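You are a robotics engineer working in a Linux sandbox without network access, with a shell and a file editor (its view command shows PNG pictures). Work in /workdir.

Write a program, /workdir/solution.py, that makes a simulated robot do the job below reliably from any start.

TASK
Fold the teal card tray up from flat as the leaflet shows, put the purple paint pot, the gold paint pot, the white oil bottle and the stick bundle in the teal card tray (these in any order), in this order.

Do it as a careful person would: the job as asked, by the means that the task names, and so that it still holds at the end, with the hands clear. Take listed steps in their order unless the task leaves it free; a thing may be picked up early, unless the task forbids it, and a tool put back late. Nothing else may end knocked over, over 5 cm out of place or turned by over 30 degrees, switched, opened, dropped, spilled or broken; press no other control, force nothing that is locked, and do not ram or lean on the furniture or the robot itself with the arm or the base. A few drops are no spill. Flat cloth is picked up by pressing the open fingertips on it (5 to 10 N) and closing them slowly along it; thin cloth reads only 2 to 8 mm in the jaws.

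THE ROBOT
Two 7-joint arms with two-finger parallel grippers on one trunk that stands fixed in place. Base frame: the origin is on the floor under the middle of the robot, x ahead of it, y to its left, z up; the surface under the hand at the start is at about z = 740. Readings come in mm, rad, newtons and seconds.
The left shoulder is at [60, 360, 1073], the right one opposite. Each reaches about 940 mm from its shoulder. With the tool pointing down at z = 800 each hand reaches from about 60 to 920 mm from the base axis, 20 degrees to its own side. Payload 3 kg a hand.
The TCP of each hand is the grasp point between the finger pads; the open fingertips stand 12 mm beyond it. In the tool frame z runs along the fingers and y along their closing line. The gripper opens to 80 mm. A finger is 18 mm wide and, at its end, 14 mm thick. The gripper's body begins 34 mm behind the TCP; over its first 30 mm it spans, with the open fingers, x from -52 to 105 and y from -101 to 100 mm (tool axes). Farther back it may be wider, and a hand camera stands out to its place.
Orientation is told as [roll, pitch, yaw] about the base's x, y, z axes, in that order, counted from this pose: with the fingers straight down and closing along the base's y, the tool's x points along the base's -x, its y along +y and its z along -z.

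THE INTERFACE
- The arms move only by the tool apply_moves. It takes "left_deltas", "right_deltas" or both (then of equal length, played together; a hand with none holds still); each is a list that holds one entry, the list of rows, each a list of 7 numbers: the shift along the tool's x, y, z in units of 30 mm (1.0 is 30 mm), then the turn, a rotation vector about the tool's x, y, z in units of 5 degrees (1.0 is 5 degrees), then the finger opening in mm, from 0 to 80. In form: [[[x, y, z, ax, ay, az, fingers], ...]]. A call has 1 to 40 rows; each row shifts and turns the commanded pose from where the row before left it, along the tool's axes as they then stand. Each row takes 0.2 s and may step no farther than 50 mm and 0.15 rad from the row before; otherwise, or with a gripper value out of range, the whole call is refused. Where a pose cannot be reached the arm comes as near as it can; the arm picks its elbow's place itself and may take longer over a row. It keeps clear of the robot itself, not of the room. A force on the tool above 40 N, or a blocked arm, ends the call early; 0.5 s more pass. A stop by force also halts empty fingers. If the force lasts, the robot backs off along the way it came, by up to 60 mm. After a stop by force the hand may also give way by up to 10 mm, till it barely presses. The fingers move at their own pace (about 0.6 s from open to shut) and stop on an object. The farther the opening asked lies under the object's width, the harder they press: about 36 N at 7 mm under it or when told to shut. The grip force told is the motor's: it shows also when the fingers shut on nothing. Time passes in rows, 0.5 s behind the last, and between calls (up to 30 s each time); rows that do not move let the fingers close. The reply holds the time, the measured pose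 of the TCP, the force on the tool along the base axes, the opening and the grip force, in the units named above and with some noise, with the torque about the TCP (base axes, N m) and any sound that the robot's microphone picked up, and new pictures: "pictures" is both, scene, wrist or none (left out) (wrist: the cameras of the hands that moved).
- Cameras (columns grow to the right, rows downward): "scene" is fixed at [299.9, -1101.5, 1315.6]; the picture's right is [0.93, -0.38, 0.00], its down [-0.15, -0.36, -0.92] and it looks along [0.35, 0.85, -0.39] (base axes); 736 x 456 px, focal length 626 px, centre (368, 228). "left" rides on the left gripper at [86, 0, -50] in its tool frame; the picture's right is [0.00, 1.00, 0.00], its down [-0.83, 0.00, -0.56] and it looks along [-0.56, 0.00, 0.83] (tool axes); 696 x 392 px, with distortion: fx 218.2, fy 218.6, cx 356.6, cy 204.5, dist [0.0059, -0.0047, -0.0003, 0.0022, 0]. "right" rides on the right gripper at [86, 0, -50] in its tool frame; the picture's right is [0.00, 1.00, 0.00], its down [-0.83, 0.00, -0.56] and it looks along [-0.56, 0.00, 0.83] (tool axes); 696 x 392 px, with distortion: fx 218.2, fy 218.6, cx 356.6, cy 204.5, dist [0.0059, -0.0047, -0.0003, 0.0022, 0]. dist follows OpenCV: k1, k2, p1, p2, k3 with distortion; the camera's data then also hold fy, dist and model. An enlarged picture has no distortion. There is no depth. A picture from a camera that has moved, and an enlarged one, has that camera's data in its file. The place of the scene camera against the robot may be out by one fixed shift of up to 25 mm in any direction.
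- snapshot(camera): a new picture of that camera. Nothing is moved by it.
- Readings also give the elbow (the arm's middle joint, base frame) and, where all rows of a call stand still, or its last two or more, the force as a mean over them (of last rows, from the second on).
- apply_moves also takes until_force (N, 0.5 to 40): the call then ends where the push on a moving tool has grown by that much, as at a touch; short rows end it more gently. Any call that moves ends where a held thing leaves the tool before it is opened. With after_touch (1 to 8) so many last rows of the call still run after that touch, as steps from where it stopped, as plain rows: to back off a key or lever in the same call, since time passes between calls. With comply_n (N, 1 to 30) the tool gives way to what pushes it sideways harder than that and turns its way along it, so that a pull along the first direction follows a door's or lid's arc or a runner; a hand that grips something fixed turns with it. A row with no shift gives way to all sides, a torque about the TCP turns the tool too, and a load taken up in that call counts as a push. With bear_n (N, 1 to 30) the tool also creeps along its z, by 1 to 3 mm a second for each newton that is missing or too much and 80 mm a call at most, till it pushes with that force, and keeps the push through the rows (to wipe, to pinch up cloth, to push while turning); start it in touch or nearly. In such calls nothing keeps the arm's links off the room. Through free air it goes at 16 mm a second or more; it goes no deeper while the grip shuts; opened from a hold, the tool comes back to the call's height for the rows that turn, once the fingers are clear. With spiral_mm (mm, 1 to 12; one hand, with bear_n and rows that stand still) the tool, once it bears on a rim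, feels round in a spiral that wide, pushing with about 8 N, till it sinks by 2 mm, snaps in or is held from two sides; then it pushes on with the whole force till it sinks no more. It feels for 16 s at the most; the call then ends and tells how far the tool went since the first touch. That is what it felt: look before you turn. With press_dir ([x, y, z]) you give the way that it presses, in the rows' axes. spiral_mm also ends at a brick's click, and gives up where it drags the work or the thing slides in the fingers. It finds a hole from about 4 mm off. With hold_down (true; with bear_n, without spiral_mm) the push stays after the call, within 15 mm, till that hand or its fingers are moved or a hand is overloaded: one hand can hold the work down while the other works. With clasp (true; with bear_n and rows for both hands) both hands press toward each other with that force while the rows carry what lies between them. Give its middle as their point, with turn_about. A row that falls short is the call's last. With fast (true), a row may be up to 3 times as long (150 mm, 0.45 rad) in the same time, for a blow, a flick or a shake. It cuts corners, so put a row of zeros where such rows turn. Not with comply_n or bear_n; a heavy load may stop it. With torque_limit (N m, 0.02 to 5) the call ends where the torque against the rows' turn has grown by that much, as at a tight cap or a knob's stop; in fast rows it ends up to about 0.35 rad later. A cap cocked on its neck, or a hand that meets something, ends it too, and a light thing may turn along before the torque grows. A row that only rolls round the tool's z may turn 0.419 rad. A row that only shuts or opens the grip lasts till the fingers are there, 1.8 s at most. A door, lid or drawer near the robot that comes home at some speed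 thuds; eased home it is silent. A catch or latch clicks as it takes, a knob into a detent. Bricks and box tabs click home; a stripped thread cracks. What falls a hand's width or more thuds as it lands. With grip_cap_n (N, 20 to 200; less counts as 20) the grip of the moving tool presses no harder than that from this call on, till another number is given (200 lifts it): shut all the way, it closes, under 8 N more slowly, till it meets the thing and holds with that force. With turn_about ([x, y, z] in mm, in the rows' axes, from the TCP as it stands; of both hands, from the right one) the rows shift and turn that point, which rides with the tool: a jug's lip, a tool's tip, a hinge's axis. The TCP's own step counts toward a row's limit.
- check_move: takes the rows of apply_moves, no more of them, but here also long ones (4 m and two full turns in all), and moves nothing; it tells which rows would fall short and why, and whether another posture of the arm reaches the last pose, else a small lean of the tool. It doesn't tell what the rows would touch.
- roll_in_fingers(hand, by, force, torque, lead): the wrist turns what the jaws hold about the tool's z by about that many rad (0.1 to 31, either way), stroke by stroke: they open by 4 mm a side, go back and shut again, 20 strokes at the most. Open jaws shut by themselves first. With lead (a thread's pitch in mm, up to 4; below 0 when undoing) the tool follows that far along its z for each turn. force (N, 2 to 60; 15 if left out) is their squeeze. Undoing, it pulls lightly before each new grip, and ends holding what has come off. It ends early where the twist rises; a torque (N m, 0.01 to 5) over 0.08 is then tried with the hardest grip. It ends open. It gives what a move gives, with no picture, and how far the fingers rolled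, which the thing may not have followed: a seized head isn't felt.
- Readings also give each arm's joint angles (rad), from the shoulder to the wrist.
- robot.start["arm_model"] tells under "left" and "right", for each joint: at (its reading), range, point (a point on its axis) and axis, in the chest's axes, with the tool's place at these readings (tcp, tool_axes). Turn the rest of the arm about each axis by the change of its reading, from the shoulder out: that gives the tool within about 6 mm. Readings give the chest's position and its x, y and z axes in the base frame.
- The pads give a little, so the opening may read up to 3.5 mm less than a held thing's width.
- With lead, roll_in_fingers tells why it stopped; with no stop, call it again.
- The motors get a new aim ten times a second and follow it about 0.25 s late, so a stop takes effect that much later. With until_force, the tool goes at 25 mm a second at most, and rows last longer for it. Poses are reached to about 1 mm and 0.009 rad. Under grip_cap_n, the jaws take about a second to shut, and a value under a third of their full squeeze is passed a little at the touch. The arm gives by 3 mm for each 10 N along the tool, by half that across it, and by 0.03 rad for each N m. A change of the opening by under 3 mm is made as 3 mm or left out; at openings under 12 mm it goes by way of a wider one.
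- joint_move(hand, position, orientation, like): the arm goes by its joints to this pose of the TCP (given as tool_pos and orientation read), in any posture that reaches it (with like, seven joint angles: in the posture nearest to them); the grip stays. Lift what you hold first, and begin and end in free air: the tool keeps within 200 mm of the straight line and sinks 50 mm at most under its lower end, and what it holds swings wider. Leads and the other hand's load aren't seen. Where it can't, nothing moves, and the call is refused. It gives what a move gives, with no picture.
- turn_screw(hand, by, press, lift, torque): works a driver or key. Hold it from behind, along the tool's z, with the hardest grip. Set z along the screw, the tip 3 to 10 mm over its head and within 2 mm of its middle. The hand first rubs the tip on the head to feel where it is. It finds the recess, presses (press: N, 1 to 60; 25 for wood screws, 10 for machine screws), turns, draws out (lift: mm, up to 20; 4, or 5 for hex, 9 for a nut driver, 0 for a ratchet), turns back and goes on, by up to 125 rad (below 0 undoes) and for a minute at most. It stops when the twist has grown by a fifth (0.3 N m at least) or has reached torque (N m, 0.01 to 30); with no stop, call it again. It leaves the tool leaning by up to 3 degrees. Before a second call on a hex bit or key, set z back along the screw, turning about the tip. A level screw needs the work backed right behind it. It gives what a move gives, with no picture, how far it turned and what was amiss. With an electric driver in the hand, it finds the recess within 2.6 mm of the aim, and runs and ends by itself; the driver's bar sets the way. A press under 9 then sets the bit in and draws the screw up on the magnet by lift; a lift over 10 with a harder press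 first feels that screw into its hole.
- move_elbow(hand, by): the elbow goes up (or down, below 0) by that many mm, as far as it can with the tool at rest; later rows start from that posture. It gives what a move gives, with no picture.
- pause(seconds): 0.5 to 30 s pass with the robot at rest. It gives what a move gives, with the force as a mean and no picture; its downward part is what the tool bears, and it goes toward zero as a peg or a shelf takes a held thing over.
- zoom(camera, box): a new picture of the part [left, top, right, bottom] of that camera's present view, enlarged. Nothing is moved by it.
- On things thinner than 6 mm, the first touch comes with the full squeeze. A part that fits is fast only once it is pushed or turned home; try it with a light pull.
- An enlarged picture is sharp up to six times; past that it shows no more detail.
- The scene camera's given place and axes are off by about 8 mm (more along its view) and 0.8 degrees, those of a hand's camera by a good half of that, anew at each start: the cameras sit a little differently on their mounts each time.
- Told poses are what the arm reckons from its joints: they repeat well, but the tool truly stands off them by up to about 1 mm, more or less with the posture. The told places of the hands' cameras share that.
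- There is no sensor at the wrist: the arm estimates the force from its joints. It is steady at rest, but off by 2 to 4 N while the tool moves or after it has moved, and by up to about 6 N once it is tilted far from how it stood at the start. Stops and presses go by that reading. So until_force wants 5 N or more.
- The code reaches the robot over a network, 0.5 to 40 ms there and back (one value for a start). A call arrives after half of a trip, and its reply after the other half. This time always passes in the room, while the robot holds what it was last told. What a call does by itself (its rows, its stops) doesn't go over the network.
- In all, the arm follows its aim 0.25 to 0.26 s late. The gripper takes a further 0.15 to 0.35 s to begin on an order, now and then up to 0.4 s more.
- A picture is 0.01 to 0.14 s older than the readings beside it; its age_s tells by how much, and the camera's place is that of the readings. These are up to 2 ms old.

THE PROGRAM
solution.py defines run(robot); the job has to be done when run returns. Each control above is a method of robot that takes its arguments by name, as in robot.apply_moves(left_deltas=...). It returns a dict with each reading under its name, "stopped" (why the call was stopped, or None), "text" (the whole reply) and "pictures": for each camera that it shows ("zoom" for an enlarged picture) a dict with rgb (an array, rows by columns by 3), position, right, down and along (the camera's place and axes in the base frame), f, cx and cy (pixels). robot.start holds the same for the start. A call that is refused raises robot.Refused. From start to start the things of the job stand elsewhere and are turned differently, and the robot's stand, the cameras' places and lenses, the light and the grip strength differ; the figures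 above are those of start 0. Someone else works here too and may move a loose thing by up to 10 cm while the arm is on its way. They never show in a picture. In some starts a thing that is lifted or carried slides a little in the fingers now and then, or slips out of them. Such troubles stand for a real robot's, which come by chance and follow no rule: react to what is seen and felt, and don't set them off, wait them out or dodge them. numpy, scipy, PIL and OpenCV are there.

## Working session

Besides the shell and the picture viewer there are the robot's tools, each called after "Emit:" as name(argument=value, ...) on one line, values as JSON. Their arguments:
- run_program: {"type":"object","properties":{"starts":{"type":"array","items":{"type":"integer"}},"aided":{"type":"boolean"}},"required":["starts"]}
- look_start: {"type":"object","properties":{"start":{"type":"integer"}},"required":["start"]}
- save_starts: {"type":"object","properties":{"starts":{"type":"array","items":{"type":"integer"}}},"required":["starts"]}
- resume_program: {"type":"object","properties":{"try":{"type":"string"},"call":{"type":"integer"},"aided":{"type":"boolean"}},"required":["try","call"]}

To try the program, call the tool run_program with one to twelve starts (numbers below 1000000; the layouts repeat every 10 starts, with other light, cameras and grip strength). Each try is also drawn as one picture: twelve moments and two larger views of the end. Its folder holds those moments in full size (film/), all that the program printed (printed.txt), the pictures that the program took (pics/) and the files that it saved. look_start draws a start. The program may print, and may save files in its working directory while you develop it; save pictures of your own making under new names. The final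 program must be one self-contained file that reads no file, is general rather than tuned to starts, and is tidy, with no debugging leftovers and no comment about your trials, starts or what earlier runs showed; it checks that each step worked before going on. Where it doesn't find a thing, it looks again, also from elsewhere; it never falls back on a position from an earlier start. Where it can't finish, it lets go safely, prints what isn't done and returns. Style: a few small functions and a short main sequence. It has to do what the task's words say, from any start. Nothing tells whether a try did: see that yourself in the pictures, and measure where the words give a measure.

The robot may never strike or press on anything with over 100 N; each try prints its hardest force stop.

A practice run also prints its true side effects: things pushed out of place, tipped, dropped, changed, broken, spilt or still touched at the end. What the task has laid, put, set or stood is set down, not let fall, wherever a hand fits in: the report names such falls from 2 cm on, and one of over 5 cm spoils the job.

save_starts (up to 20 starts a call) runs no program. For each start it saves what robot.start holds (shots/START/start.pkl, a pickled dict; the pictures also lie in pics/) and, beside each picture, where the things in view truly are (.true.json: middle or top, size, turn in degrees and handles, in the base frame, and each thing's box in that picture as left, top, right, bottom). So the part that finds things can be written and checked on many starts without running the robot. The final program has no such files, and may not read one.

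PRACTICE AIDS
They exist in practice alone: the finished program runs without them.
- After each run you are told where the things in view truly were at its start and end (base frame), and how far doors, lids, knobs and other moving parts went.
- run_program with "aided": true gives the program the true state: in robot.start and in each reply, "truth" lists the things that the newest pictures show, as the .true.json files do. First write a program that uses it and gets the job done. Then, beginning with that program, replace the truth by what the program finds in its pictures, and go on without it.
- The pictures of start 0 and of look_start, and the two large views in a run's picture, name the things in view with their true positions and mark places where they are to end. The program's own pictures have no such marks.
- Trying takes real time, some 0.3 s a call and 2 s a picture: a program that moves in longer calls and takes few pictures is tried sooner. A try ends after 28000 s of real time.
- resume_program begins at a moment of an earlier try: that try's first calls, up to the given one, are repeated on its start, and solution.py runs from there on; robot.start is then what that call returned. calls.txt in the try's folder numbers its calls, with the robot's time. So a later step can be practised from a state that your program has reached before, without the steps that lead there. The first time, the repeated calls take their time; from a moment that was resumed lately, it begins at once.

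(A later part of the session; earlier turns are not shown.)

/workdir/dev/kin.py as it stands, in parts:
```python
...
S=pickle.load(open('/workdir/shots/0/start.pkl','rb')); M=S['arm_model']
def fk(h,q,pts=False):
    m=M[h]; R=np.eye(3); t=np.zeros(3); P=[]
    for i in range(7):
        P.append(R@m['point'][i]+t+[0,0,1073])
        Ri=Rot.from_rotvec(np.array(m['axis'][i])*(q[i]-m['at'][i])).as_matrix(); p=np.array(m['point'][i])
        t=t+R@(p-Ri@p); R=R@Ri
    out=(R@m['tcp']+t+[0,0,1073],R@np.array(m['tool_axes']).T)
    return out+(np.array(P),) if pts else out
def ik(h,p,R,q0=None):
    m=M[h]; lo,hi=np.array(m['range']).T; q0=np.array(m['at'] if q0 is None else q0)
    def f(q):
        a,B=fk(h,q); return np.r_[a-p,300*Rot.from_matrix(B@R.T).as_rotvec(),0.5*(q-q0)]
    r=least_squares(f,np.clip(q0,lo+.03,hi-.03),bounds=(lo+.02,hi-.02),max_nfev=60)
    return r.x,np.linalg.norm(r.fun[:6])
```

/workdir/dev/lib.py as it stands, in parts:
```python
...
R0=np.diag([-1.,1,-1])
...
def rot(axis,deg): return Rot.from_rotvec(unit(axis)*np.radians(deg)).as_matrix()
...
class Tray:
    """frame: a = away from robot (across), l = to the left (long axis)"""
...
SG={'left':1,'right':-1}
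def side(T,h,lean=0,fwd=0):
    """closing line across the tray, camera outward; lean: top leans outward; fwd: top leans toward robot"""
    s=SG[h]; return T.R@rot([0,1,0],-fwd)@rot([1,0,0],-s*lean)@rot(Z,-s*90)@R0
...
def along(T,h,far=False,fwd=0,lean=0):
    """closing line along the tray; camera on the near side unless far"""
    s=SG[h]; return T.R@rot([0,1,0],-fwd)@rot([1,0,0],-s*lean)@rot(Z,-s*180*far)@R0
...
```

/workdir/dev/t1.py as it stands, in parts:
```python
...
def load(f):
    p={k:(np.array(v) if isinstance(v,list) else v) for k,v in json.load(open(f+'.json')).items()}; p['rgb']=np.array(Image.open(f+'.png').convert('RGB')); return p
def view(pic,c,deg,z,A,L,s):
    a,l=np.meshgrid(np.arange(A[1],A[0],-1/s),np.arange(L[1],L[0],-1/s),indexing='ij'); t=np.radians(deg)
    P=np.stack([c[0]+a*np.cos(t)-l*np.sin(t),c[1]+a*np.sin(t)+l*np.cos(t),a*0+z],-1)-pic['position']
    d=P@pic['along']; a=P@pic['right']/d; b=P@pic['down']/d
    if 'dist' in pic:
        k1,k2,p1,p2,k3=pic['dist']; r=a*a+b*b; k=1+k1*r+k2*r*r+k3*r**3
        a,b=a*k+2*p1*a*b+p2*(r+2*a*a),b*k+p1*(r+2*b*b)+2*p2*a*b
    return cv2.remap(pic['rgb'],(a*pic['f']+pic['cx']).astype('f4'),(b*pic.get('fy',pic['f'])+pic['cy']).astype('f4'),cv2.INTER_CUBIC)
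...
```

View /workdir/pics/a.png

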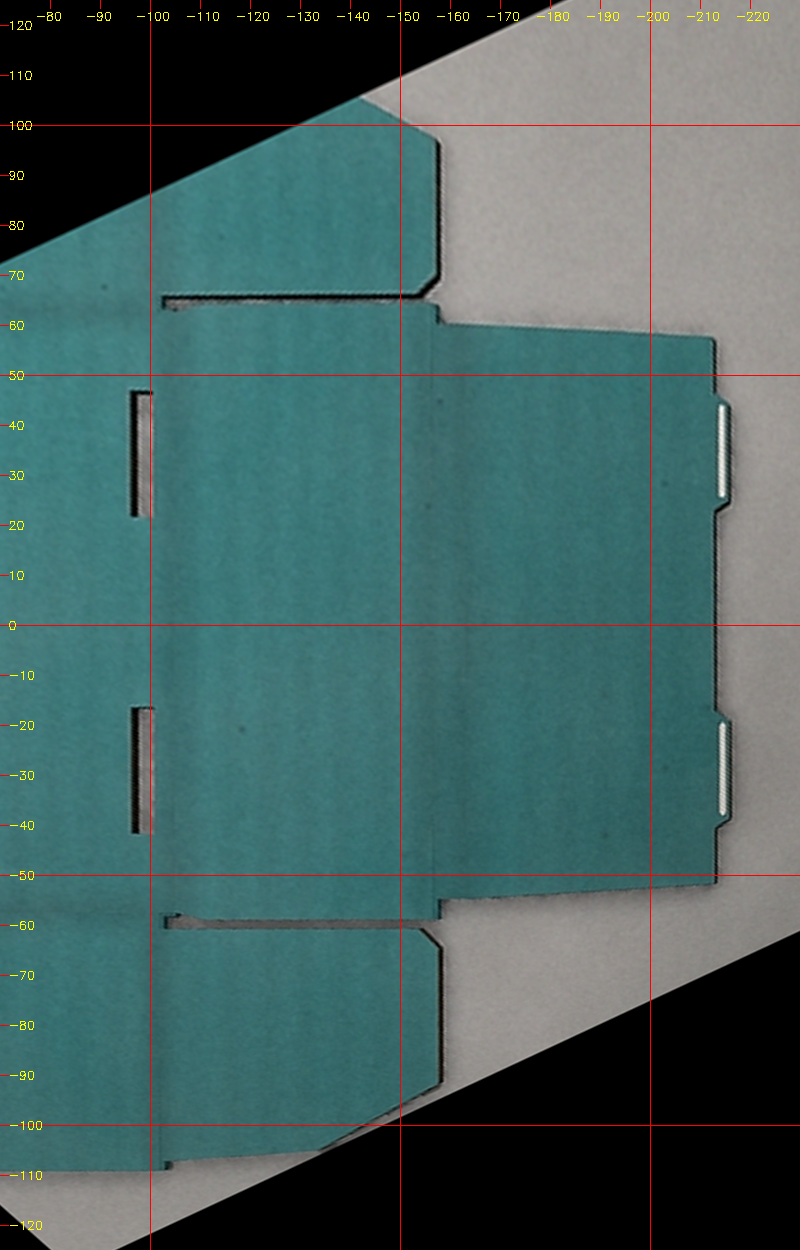

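```bash
cd /workdir; ls . dev runs; cat dev/lib.py; cat dev/mk dev/pr dev/mont
```

```text
.:
__pycache__
dev
pics
runs
shots
solution.py
start0

dev:
e1.py
e2.py
e3.py
e4.py
e5.py
e6.py
e7.py
kin.py
lib.py
mk
mont
pr
t0.py
t1.py

runs:
002_start0
003_start0
004_start7
005_start7
006_start7
007_start7
008_start7
009_start7
010_start7
011_start7
012_start7
013_start7
014_start7
import numpy as np, cv2
from scipy.spatial.transform import Rotation as Rot
np.set_printoptions(precision=1,suppress=True,linewidth=160)
R0=np.diag([-1.,1,-1])
def unit(v):
    v=np.asarray(v,float); return v/np.linalg.norm(v)
def rot(axis,deg): return Rot.from_rotvec(unit(axis)*np.radians(deg)).as_matrix()
def frame(z,y):
    z=unit(z); y=np.asarray(y,float); y=unit(y-z*(y@z)); return np.column_stack([np.cross(y,z),y,z])
class Bot:
    def __init__(s,robot):
        s.r=robot; s.last=robot.start; s.cmd={}; s.g={}; s.T={}
        s.take(robot.start)
        for h in('left','right'): s.sync(h); s.g[h]=min(80,s.last[h+'_width'])
    def take(s,r):
        if 'left_tool_pos' in r: s.last=r
        s.seen={t['name'].replace('teal card tray ',''):t for t in r.get('truth',[]) or []}
        s.T.update(s.seen)
        return r
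    def pose(s,h): return np.array(s.last[h+'_tool_pos'],float),Rot.from_euler('xyz',s.last[h+'_orientation']).as_matrix()@R0
    def sync(s,h): s.cmd[h]=s.pose(h)
    def F(s,h): return np.array(s.last[h+'_ft_force'])
    def go(s,left=None,right=None,step=30,turn=0.12,still=0,quiet=False,**kw):
        """each: list of (p,R,g) waypoints; None entries keep the last"""
        W={h:(w if isinstance(w,list) else [w]) for h,w in(('left',left),('right',right)) if w is not None}
        n=max(len(w) for w in W.values()); rows={h:[] for h in W}; cur={h:s.cmd[h] for h in W}
        for i in range(n):
            seg={}
            for h,w in W.items():
                p,R,g=(tuple(w[i])+(None,None))[:3] if i<len(w) else (None,None,None)
                p=cur[h][0] if p is None else np.array(p,float); R=cur[h][1] if R is None else R
                if g is not None: s.g[h]=g
                seg[h]=(p,R,Rot.from_matrix(cur[h][1].T@R).as_rotvec())
            k=max(1,*[int(np.ceil(max(np.linalg.norm(p-cur[h][0])/step,np.linalg.norm(w)/turn)-1e-6)) for h,(p,R,w) in seg.items()])
            for h,(p,R,w) in seg.items():
                p0,Ra=cur[h]
                for j in range(k):
                    Rj=Ra@Rot.from_rotvec(w*j/k).as_matrix()
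                    rows[h].append([*(Rj.T@(p-p0)/k/30),*(np.degrees(w/k)/5),float(s.g[h])])
                cur[h]=(p,R)
        for h in W: rows[h]+=[[0]*6+[float(s.g[h])]]*still
        N=len(next(iter(rows.values())))
        for a in range(0,N,40):
            k2=dict(kw)
            if a+40<N: k2.pop('pictures',None)
            r=s.take(s.r.apply_moves(**{h+'_deltas':[[[float(x) for x in q] for q in rows[h][a:a+40]]] for h in W},**k2))
            if r['stopped']: break
        for h in W:
            s.cmd[h]=cur[h]
            err=s.pose(h)[0]-cur[h][0]
            if not quiet: print(f"  {h[0]} t{r['t']:.0f} p{s.pose(h)[0]} err{err} F{s.F(h)} w{r[h+'_width']}",('STOP '+str(r['stopped'])[:100]) if r['stopped'] else '',s.extra(r))
            if r['stopped'] or 'bear_n' in kw or 'comply_n' in kw: s.sync(h)
        return r
    def extra(s,r):
        return ' | '.join(l for l in r['text'].split('\n') if not l.startswith(('t:','left_','right_','chest','left joints','right joints','stops so far','stopped in')) and l.strip())[:300]
    def look(s,cam='scene',box=None):
        r=s.take(s.r.snapshot(camera=cam) if box is None else s.r.zoom(camera=cam,box=box))
        return r
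    def angles(s,label='',cams=('scene',)):
        seen={}
        for c in cams: s.look(c); seen.update(s.seen)
        t=seen.get('teal card tray')
        print('##',label,t and (t['centre'],t['yaw'],t['tilt']),' '.join(''.join(w[0] for w in n.split())+'=%.0f'%t['now'] for n,t in sorted(seen.items()) if 'now' in t and 'lid' not in n and abs(t['now'])>.5))
Z=np.array([0,0,1.])
class Tray:
    """frame: a = away from robot (across), l = to the left (long axis)"""
    def __init__(s,c,deg):
        s.c=np.array([c[0],c[1],740.]); s.deg=deg; s.R=rot(Z,deg)
    def p(s,a,l,z): return s.c+s.R@[a,l,z]
    def d(s,a,l,z): return s.R@np.array([a,l,z],float)
def tray(b):
    t=b.T['teal card tray']; return Tray(t['centre'],(t['yaw']%180)-90)
SG={'left':1,'right':-1}
def side(T,h,lean=0,fwd=0):
    """closing line across the tray, camera outward; lean: top leans outward; fwd: top leans toward robot"""
    s=SG[h]; return T.R@rot([0,1,0],-fwd)@rot([1,0,0],-s*lean)@rot(Z,-s*90)@R0
def tcp(pt,R,off): return np.asarray(pt)-R@np.asarray(off,float)
def low(R,g=0):
    """how far the lowest fingertip point lies under the TCP"""
    y=g/2+14; P=np.array([[sx*x,sy*y,z] for sx in(-1,1) for sy in(-1,1) for x,z in((5,12),(7.8,10.8),(9,8))])
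    return -(P@R.T)[:,2].min()

def finish(b):
    print('\n'*1700)

def along(T,h,far=False,fwd=0,lean=0):
    """closing line along the tray; camera on the near side unless far"""
    s=SG[h]; return T.R@rot([0,1,0],-fwd)@rot([1,0,0],-s*lean)@rot(Z,-s*180*far)@R0
def drag_both(b,T,T2,press=2.5):
    def both(T,z,**k): 
        return b.go(**{h:(T.p(0,SG[h]*75,z+low(side(T,h,5))),side(T,h,5),0) for h in SG},**k)
    b.go(**{h:(T.p(-50,SG[h]*120,150),side(T,h,5),0) for h in SG},still=2,quiet=True)
    both(T,8,still=1,quiet=True); both(T,3-press,step=2,still=2)
    both(T2,3-press,step=5,still=2); both(T2,20,quiet=True)
#!/bin/bash
cd /workdir/dev; cat "$@" > ../solution.py; python3 -m py_compile ../solution.py
#!/bin/bash
d=$(ls -d /workdir/runs/* | sort -t/ -k4 -n | tail -1); [ -n "$1" ] && d=$(ls -d /workdir/runs/$1* | tail -1); grep -v "^$" $d/printed.txt | cut -c1-220
#!/usr/bin/env python3
# mont RUN [pattern] [cols] [scale] [from:to]
import sys,glob
from PIL import Image,ImageDraw
run=sorted(glob.glob(f'/workdir/runs/{sys.argv[1]}*'))[-1] if sys.argv[1]!='L' else sorted(glob.glob('/workdir/runs/*'),key=lambda s:int(s.split('/')[-1].split('_')[0]))[-1]
pat=sys.argv[2] if len(sys.argv)>2 else 'pics/*zoom.png'; cols=int(sys.argv[3]) if len(sys.argv)>3 else 2; sc=float(sys.argv[4]) if len(sys.argv)>4 else 1
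fs=sorted(sum([glob.glob(run+'/'+p) for p in pat.split(',')],[]))
if len(sys.argv)>5:
    a=sys.argv[5]
    fs=eval(f'fs[{a}]') if ':' in a else [fs[int(i)] for i in a.split(',')]
ims=[Image.open(f).convert('RGB') for f in fs]; ims=[i.resize((int(i.width*sc),int(i.height*sc)),Image.LANCZOS) for i in ims]
w=max(i.width for i in ims); h=max(i.height for i in ims)
W=Image.new('RGB',(w*min(cols,len(ims)),h*((len(ims)+cols-1)//cols)))
for k,i in enumerate(ims):
    ImageDraw.Draw(i).text((3,3),fs[k].split('/')[-1],fill=(255,255,0)); W.paste(i,((k%cols)*w,(k//cols)*h))
W.save('/workdir/pics/a.png'); print(run,len(fs))
```

```bash
cd /workdir; cat dev/e5.py dev/e6.py dev/e7.py; cat dev/kin.py dev/t1.py
```

```text
def run(robot):
    b=Bot(robot); T=tray(b)
    drag_both(b,T,Tray([610,10],0))
    b.go(left=([600,200,900],R0,80),right=(T.p(-150,-60,120),side(T,'right'),30),still=2,quiet=True)
    b.angles('drag',('scene','left')); T=tray(b)
    L=-30
    def at(th,r=50,g=0): 
        t=np.radians(th); R=side(T,'right',0,90-th); return T.p(-61.5-r*np.cos(t),L,1.5+r*np.sin(t)),R,g
    b.go(right=[at(45,130,30),at(0,100,30)],still=2)
    b.go(right=at(0,48,30),step=10,still=2)
    r=b.go(right=at(0,48,0),still=6); print(r['right_moment'])
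    prev=0
    for TH in (30,60,90,120):
        r=b.go(right=[at(th,48) for th in range(prev,TH+1,5)],step=6,still=2); print(r['right_moment']); b.angles(f'at {TH}')
        r=b.go(right=at(TH,48,80),still=6); print(r['right_moment']); b.angles(f'open {TH}')
        now=b.T['front wall']['now']
        b.go(right=[at(th,48,80) for th in np.linspace(TH,now,5)],still=4,quiet=True); b.angles(f'rel {TH}')
        prev=int(round(b.T['front wall']['now']/5)*5)
        if TH<120: b.go(right=[at(prev,48,80)],still=2,quiet=True); b.go(right=[at(prev,48,0)],still=6,quiet=True)
    b.go(right=at(prev,110,80))
    robot.pause(seconds=20); b.angles('after 20')
    finish(b)
def run(robot):
    b=Bot(robot); T=Tray([619,7],0); b.g['right']=0
    L=-30
    def at(th,r=50,g=0): 
        t=np.radians(th); R=side(T,'right',0,90-th); return T.p(-61.5-r*np.cos(t),L,1.5+r*np.sin(t)),R,g
    def mv(a,c,g=0):
        r=b.go(right=[at(th,48,g) for th in np.linspace(a,c,int(abs(c-a)/5)+1)],step=6,still=2 if g==0 else 5,quiet=True); 
        b.angles(f'at {c} g{g} M{r["right_moment"][1]}')
    mv(0,125); mv(125,85)
    T=tray(b); Rl=side(T,'left',5)
    b.go(left=[(T.p(0,190,80),Rl,60),(T.p(0,190,8+low(Rl)),Rl,60)],still=1,quiet=True); b.go(left=(T.p(0,190,-4+low(Rl)),),step=2,still=2)
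    mv(85,85,50)
    b.go(right=at(85,110,50),quiet=True); b.angles('free')
    T=tray(b); Rr=side(T,'right')
    def pc(th,r=42):
        t=np.radians(th); return tcp(T.p(-61.5-r*np.cos(t)-1.5*np.sin(t),L,1.5+r*np.sin(t)-1.5*np.cos(t)),Rr,[0,14*np.sign(Rr[0,1]),12]),Rr,0
    b.go(right=[(T.p(-130,L,100),Rr,0),(T.p(-130,L,45),Rr,0)],still=2,quiet=True)
    for TH in (150,170):
        b.go(right=[pc(th) for th in range(60,TH+1,5)],step=5,still=2); b.angles(f'push {TH}')
        b.go(right=[pc(th) for th in range(TH,59,-5)],step=5,still=2); b.angles(f'rel {TH}')
    robot.pause(seconds=30); b.angles('after 30')
    finish(b)
def run(robot):
    b=Bot(robot); b.g['right']=0; b.angles('s'); T=tray(b); L=-30
    Rr=side(T,'right')
    def pc(th,r=42):
        t=np.radians(th); return tcp(T.p(-61.5-r*np.cos(t)-1.5*np.sin(t),L,1.5+r*np.sin(t)-1.5*np.cos(t)),Rr,[0,14*np.sign(Rr[0,1]),12]),Rr,0
    b.go(right=[(T.p(-130,L,100),Rr,0),(T.p(-130,L,45),Rr,0)],still=2,quiet=True)
    for TH,dw in ((135,0),(135,0),(135,0),(135,10),(135,30),(150,0),(150,10)):
        b.go(right=[pc(th) for th in range(60,TH+1,5)],step=5,still=2); b.angles(f'push {TH}')
        if dw: b.take(robot.pause(seconds=dw)); b.angles(f'dwell {dw} {b.F("right")}')
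        b.go(right=[pc(th) for th in range(TH,59,-15)],step=15,still=2,quiet=True); b.angles(f'rel {TH}')
    finish(b)
import pickle,numpy as np
from scipy.spatial.transform import Rotation as Rot
from scipy.optimize import least_squares
S=pickle.load(open('/workdir/shots/0/start.pkl','rb')); M=S['arm_model']
def fk(h,q,pts=False):
    m=M[h]; R=np.eye(3); t=np.zeros(3); P=[]
    for i in range(7):
        P.append(R@m['point'][i]+t+[0,0,1073])
        Ri=Rot.from_rotvec(np.array(m['axis'][i])*(q[i]-m['at'][i])).as_matrix(); p=np.array(m['point'][i])
        t=t+R@(p-Ri@p); R=R@Ri
    out=(R@m['tcp']+t+[0,0,1073],R@np.array(m['tool_axes']).T)
    return out+(np.array(P),) if pts else out
def ik(h,p,R,q0=None):
    m=M[h]; lo,hi=np.array(m['range']).T; q0=np.array(m['at'] if q0 is None else q0)
    def f(q):
        a,B=fk(h,q); return np.r_[a-p,300*Rot.from_matrix(B@R.T).as_rotvec(),0.5*(q-q0)]
    r=least_squares(f,np.clip(q0,lo+.03,hi-.03),bounds=(lo+.02,hi-.02),max_nfev=60)
    return r.x,np.linalg.norm(r.fun[:6])
import json,numpy as np,cv2
from PIL import Image
def load(f):
    p={k:(np.array(v) if isinstance(v,list) else v) for k,v in json.load(open(f+'.json')).items()}; p['rgb']=np.array(Image.open(f+'.png').convert('RGB')); return p
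def view(pic,c,deg,z,A,L,s):
    a,l=np.meshgrid(np.arange(A[1],A[0],-1/s),np.arange(L[1],L[0],-1/s),indexing='ij'); t=np.radians(deg)
    P=np.stack([c[0]+a*np.cos(t)-l*np.sin(t),c[1]+a*np.sin(t)+l*np.cos(t),a*0+z],-1)-pic['position']
    d=P@pic['along']; a=P@pic['right']/d; b=P@pic['down']/d
    if 'dist' in pic:
        k1,k2,p1,p2,k3=pic['dist']; r=a*a+b*b; k=1+k1*r+k2*r*r+k3*r**3
        a,b=a*k+2*p1*a*b+p2*(r+2*a*a),b*k+p1*(r+2*b*b)+2*p2*a*b
    return cv2.remap(pic['rgb'],(a*pic['f']+pic['cx']).astype('f4'),(b*pic.get('fy',pic['f'])+pic['cy']).astype('f4'),cv2.INTER_CUBIC)
if __name__=='__main__':
    p=load('/workdir/runs/003_start0/pics/003_zoom')
    im=view(p,(717,-1),-25,743,(-125,125),(-230,-70),5)
    for a in range(-120,121,10):
        cv2.line(im,(0,(125-a)*5),(8 if a%50 else 800,(125-a)*5),(255,0,0),1); cv2.putText(im,str(a),(8,(125-a)*5+4),0,.4,(255,255,0))
    for l in range(-220,-70,10):
        cv2.line(im,((-70-l)*5,0),((-70-l)*5,8 if l%50 else 1250),(255,0,0),1); cv2.putText(im,str(l),((-70-l)*5-15,20),0,.4,(255,255,0))
    Image.fromarray(im).save('/workdir/pics/a.png')
```

View /workdir/start0/pics/000_scene.png

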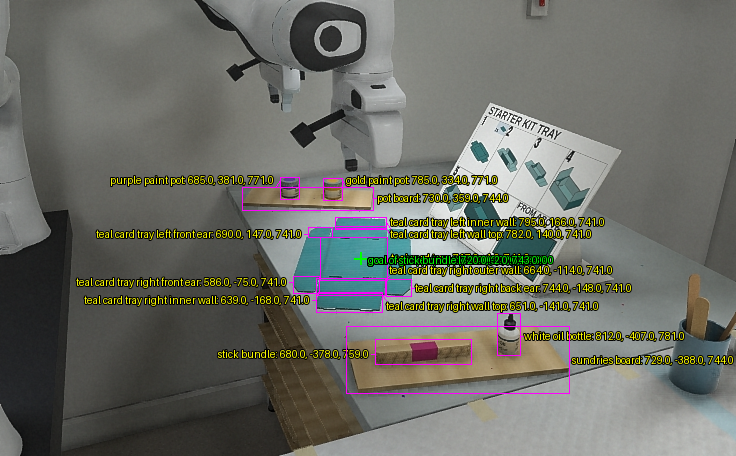

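```bash
cd /workdir; ls runs/002_start0/pics runs/003_start0/pics pics shots/0 shots/0/pics; python3 -c "
import json
for t in json.load(open('shots/0/pics/000_scene.true.json')): print(t)
" | cut -c1-420
```

```text
pics:
a.png
all_scene.png
all_wrist.png

runs/002_start0/pics:
000_left.json
000_left.png
000_right.json
000_right.png
000_scene.json
000_scene.png
001_zoom.json
001_zoom.png
002_zoom.json
002_zoom.png
003_zoom.json
003_zoom.png
004_zoom.json
004_zoom.png
005_zoom.json
005_zoom.png

runs/003_start0/pics:
000_left.json
000_left.png
000_right.json
000_right.png
000_scene.json
000_scene.png
001_zoom.json
001_zoom.png
002_zoom.json
002_zoom.png
003_zoom.json
003_zoom.png
004_zoom.json
004_zoom.png

shots/0:
pics
start.pkl

shots/0/pics:
000_left.json
000_left.png
000_left.true.json
000_right.json
000_right.png
000_right.true.json
000_scene.json
000_scene.png
000_scene.true.json
time_s
things
```

```bash
cd /workdir; python3 -c "
import json
for t in json.load(open('shots/0/pics/000_scene.true.json'))['things']: print(t)
" | cut -c1-420; dev/mont 002 'pics/*zoom.png' 3 0.7
```

```text
{'name': 'teal card tray', 'centre': [717.0, -1.0, 741.0], 'size': [196.0, 123.0, 3.0], 'yaw': -115.0, 'tilt': 0, 'foot_top_z': [740.0, 743.0], 'box': [320, 237, 387, 280]}
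{'name': 'purple paint pot', 'centre': [685.0, 381.0, 771.0], 'size': [46.0, 46.0, 44.0], 'yaw': -115.0, 'tilt': 0, 'foot_top_z': [749.0, 793.0], 'box': [280, 177, 299, 199]}
{'name': 'teal card tray inside', 'top': [720.0, -2.0, 743.0], 'size': [152.0, 96.0], 'yaw': -115.0}
{'name': 'gold paint pot', 'centre': [785.0, 334.0, 771.0], 'size': [46.0, 46.0, 44.0], 'yaw': -115.0, 'tilt': 0, 'foot_top_z': [749.0, 793.0], 'box': [323, 178, 342, 200]}
{'name': 'white oil bottle', 'centre': [812.0, -407.0, 781.0], 'size': [32.0, 32.0, 64.0], 'yaw': 78.0, 'tilt': 0, 'foot_top_z': [749.0, 813.0], 'box': [497, 313, 520, 355]}
{'name': 'stick bundle', 'centre': [680.0, -378.0, 759.0], 'size': [150.0, 18.0, 21.0], 'yaw': 168.0, 'tilt': 0, 'foot_top_z': [749.0, 770.0], 'box': [375, 339, 471, 364]}
{'name': 'teal card tray right inner wall', 'centre': [639.0, -168.0, 741.0], 'handles': [[631.0, -184.0, 741.0]], 'moves': 'turns', 'axis': [-0.91, 0.42, 0.0], 'pivot': [650.0, -144.0, 741.0], 'now': 0.0, 'shut_open': [90.0, 0.0], 'box': [316, 293, 382, 312]}
{'name': 'teal card tray right wall top', 'centre': [651.0, -141.0, 741.0], 'moves': 'turns', 'axis': [-0.91, 0.42, 0.0], 'pivot': [653.0, -138.0, 741.0], 'now': 0.0, 'shut_open': [90.0, 0.0], 'box': [318, 292, 382, 295]}
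{'name': 'teal card tray right outer wall', 'centre': [664.0, -114.0, 741.0], 'moves': 'turns', 'axis': [-0.91, 0.42, 0.0], 'pivot': [675.0, -90.0, 741.0], 'now': 0.0, 'shut_open': [90.0, 0.0], 'box': [316, 278, 385, 295]}
{'name': 'teal card tray right back ear', 'centre': [744.0, -148.0, 741.0], 'handles': [[731.0, -167.0, 741.0]], 'moves': 'turns', 'axis': [-0.91, 0.42, 0.0], 'pivot': [757.0, -124.0, 741.0], 'now': 0.0, 'shut_open': [90.0, 0.0], 'box': [386, 279, 411, 296]}
{'name': 'teal card tray left front ear', 'centre': [690.0, 147.0, 741.0], 'handles': [[703.0, 165.0, 741.0]], 'moves': 'turns', 'axis': [0.91, -0.42, 0.0], 'pivot': [676.0, 123.0, 741.0], 'now': 0.0, 'shut_open': [90.0, 0.0], 'box': [308, 227, 332, 237]}
{'name': 'teal card tray right front ear', 'centre': [586.0, -75.0, 741.0], 'handles': [[581.0, -97.0, 741.0]], 'moves': 'turns', 'axis': [-0.91, 0.42, 0.0], 'pivot': [596.0, -49.0, 741.0], 'now': 0.0, 'shut_open': [90.0, 0.0], 'box': [293, 276, 319, 293]}
{'name': 'sundries board', 'centre': [729.0, -388.0, 744.0], 'size': [120.0, 320.0, 9.0], 'yaw': 78.0, 'tilt': 0, 'foot_top_z': [740.0, 749.0], 'box': [346, 326, 569, 393]}
{'name': 'pot board', 'centre': [730.0, 359.0, 744.0], 'size': [120.0, 320.0, 9.0], 'yaw': -115.0, 'tilt': 0, 'foot_top_z': [740.0, 749.0], 'box': [242, 187, 373, 210]}
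{'name': 'teal card tray left inner wall', 'centre': [795.0, 166.0, 741.0], 'handles': [[802.0, 183.0, 741.0]], 'moves': 'turns', 'axis': [0.91, -0.42, 0.0], 'pivot': [784.0, 143.0, 741.0], 'now': 0.0, 'shut_open': [90.0, 0.0], 'box': [335, 217, 386, 228]}
{'name': 'teal card tray left wall top', 'centre': [782.0, 140.0, 741.0], 'moves': 'turns', 'axis': [0.91, -0.42, 0.0], 'pivot': [781.0, 136.0, 741.0], 'now': 0.0, 'shut_open': [90.0, 0.0], 'box': [335, 226, 386, 229]}
/workdir/runs/002_start0 5
```

View /workdir/pics/a.png

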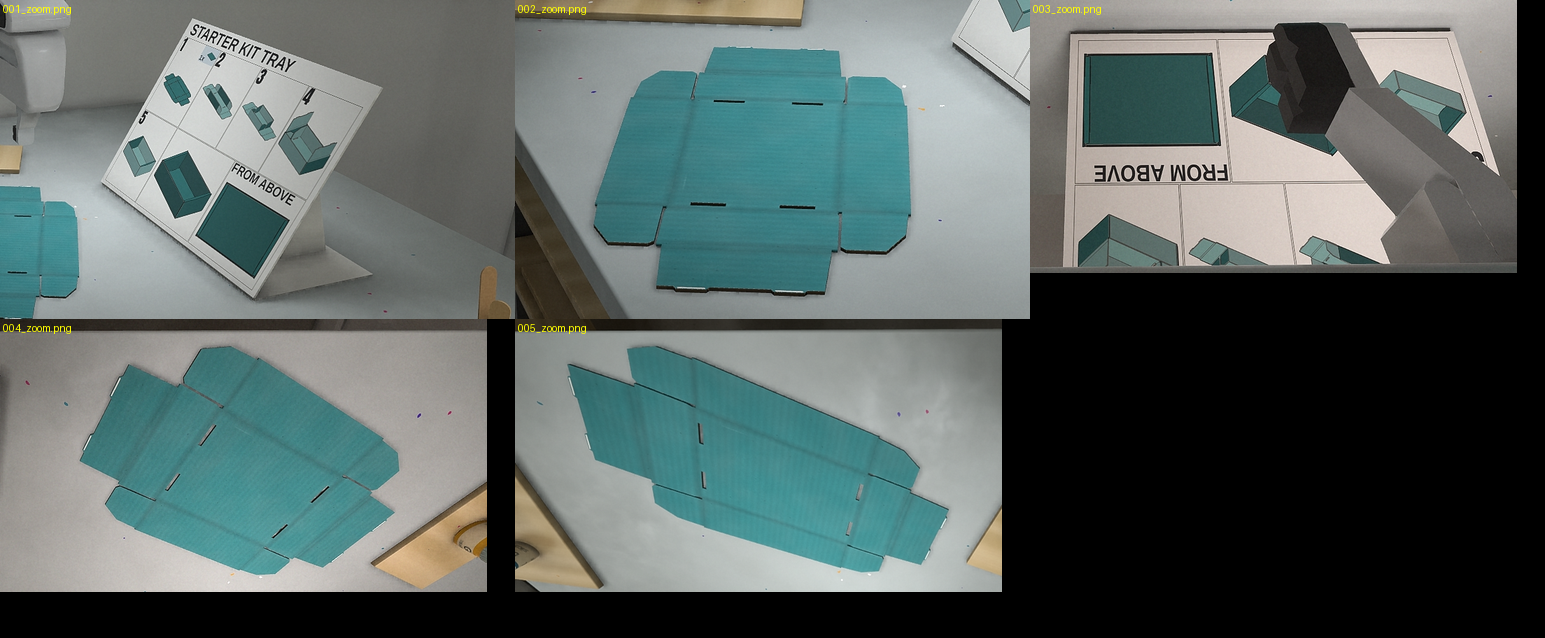

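```bash
cd /workdir/dev; cat > k1.py <<'E'
from kin import *
from lib import *
import json
np.set_printoptions(precision=2)
for h in M: print(h,np.array(M[h]['range']).tolist(),M[h]['at'])
print(fk('left',S['left_joint angles']),S['left_tool_pos'])
def path(h,poses):
    q=np.array(M[h]['at']); p0,Ra=fk(h,q); out=[]
    for p,R in poses:
        w=Rot.from_matrix(Ra.T@R).as_rotvec()
        for t in np.linspace(0,1,7)[1:]:
            q,e=ik(h,p0+(p-p0)*t,Ra@Rot.from_rotvec(w*t).as_matrix(),q)
        lo,hi=np.array(M[h]['range']).T
        print(h,np.round(p),'e%.1f'%e,q,'margin',np.minimum(q-lo,hi-q).min().round(2)); p0,Ra=p,R
T=Tray([585,-20],0)
for h in SG:
    s=SG[h]
    print('holder inward'); path(h,[(T.p(10,s*165,12),rot([1,0,0],-s*25)@rot(Z,s*90)@R0)])
    print('turn'); path(h,[(T.p(-61,0,30),rot(Z,s*90)@R0),(T.p(60,0,50),R0),(T.p(61,0,30),rot(Z,-s*90)@R0)])
    print('wall'); path(h,[(T.p(-104,s*30,-20),side(T,h,0,90)),(T.p(-30,s*30,40),side(T,h))])
    print('end'); path(h,[(T.p(-57,s*210,-15),along(T,h,0,90)),(T.p(-57,s*90,70),along(T,h,0,90)),(T.p(0,s*80,30),along(T,h))])
for k in range(10):
    t={x['name']:x for x in json.load(open(f'../shots/{k}/pics/000_scene.true.json'))['things']}
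    print(k,[(n[:4],t[n]['centre'],t[n]['yaw']) for n in('teal card tray','pot board','sundries board') if n in t])
E
python3 k1.py
```

```text
left [[-2.86234, 2.86234], [-1.72788, 1.72788], [-2.86234, 2.86234], [0.10472, 3.03687], [-2.86234, 2.86234], [-0.57596, 3.12414], [-3.64774, 2.07694]] [0.14015, 0.15795, 0.08308, 1.99439, -0.01518, 0.98995, 0.22916]
right [[-2.86234, 2.86234], [-1.72788, 1.72788], [-2.86234, 2.86234], [0.10472, 3.03687], [-2.86234, 2.86234], [-0.57596, 3.12414], [-3.64774, 2.07694]] [0.14556, 0.19495, 0.08151, 1.99212, -0.0192, 0.95487, 0.23684]
(array([ 630.85,  232.01, 1022.41]), array([[-1.,  0., -0.],
       [ 0.,  1.,  0.],
       [ 0.,  0., -1.]])) [631.3, 232.3, 1023.4]
holder inward
left [595. 145. 752.] e0.0 [0.14 0.66 0.22 2.09 0.83 0.39 1.11] margin 0.95
turn
left [524. -20. 770.] e0.0 [ 0.94  0.67 -0.24  1.99  0.3   0.52  2.06] margin 0.02
left [645. -20. 790.] e0.0 [ 0.54  0.83  0.04  1.57 -0.05  0.74  0.6 ] margin 0.89
left [646. -20. 770.] e0.0 [ 0.3   0.91  0.32  1.54 -0.38  0.75 -0.79] margin 0.81
wall
left [481.  10. 720.] e0.0 [ 1.01  0.96  0.01  2.14 -2.13  1.55  1.53] margin 0.55
left [555.  10. 780.] e0.0 [-0.03  0.79  0.65  1.93 -0.76  0.68 -0.47] margin 0.93
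end
left [528. 190. 725.] e148.8 [-0.62  1.2   0.99  2.48 -2.84  1.74  2.06] margin 0.02
left [528.  70. 810.] e88.9 [-0.45  1.23  1.11  2.44 -2.84  1.87  2.06] margin 0.02
left [585.  60. 770.] e0.0 [-0.63  1.64  1.41  1.87 -1.68  1.43  1.26] margin 0.09
holder inward
right [ 595. -185.  752.] e0.0 [0.09 0.64 0.2  2.12 0.84 0.42 1.03] margin 0.92
turn
right [524. -20. 770.] e0.0 [ 0.81  0.61 -0.16  2.09  0.21  0.46  2.06] margin 0.02
right [645. -20. 790.] e0.0 [ 0.42  0.78  0.12  1.67 -0.13  0.7   0.61] margin 0.95
right [646. -20. 770.] e0.0 [ 0.17  0.88  0.4   1.64 -0.47  0.72 -0.77] margin 0.85
wall
right [481. -50. 720.] e0.0 [ 0.99  0.94 -0.02  2.22 -2.16  1.57  1.6 ] margin 0.48
right [555. -50. 780.] e0.0 [-0.09  0.73  0.63  2.02 -0.74  0.63 -0.53] margin 0.99
end
right [ 528. -230.  725.] e96.2 [ 1.91  1.71 -0.69  2.38  1.2  -0.56  0.99] margin 0.02
right [ 528. -110.  810.] e27.7 [ 2.    1.71 -0.83  2.3   1.27 -0.56  0.83] margin 0.02
right [ 585. -100.  770.] e0.0 [ 0.32  0.63  0.13  2.05 -0.16  0.48  0.57] margin 0.99
0 [('teal', [717.0, -1.0, 741.0], -115.0), ('pot ', [730.0, 359.0, 744.0], -115.0), ('sund', [729.0, -388.0, 744.0], 78.0)]
1 [('teal', [745.0, -54.0, 741.0], 94.0), ('sund', [755.0, -351.0, 744.0], -87.0)]
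2 [('teal', [696.0, -51.0, 741.0], 51.0), ('pot ', [763.0, 324.0, 744.0], 102.0), ('sund', [732.0, -389.0, 744.0], -84.0)]
3 [('teal', [766.0, 4.0, 741.0], -89.0), ('sund', [750.0, -360.0, 744.0], -82.0)]
4 [('teal', [730.0, -63.0, 741.0], 87.0), ('pot ', [792.0, 343.0, 744.0], 131.0)]
5 [('teal', [726.0, 32.0, 741.0], -106.0), ('pot ', [771.0, 309.0, 744.0], 75.0)]
6 [('teal', [733.0, 10.0, 741.0], 76.0)]
7 [('teal', [718.0, -61.0, 741.0], -93.0), ('pot ', [752.0, 297.0, 744.0], -99.0)]
8 [('teal', [738.0, -124.0, 741.0], -90.0), ('pot ', [784.0, 317.0, 744.0], 90.0), ('sund', [751.0, -401.0, 744.0], -89.0)]
9 [('teal', [736.0, -86.0, 741.0], 102.0), ('sund', [756.0, -378.0, 744.0], -97.0)]
```

```bash
cd /workdir/dev; cat > t2.py <<'E'
from t1 import *
ims=[]
for k in (7,0):
  for c in ('left','right'):
    p=load(f'/workdir/shots/{k}/pics/000_{c}')
    im=view(p,(0,0),0,740,(450,1000),(-500,500),0.8)
    for x in range(500,1000,50): cv2.line(im,(0,int((1000-x)*.8)),(15,int((1000-x)*.8)),(255,0,0),1); cv2.putText(im,str(x),(16,int((1000-x)*.8)+4),0,.4,(255,255,0))
    ims.append(im)
Image.fromarray(np.vstack([np.hstack(ims[:2]),np.hstack(ims[2:])])).save('/workdir/pics/a.png')
E
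python3 t2.py
```

```text
(no output)
```

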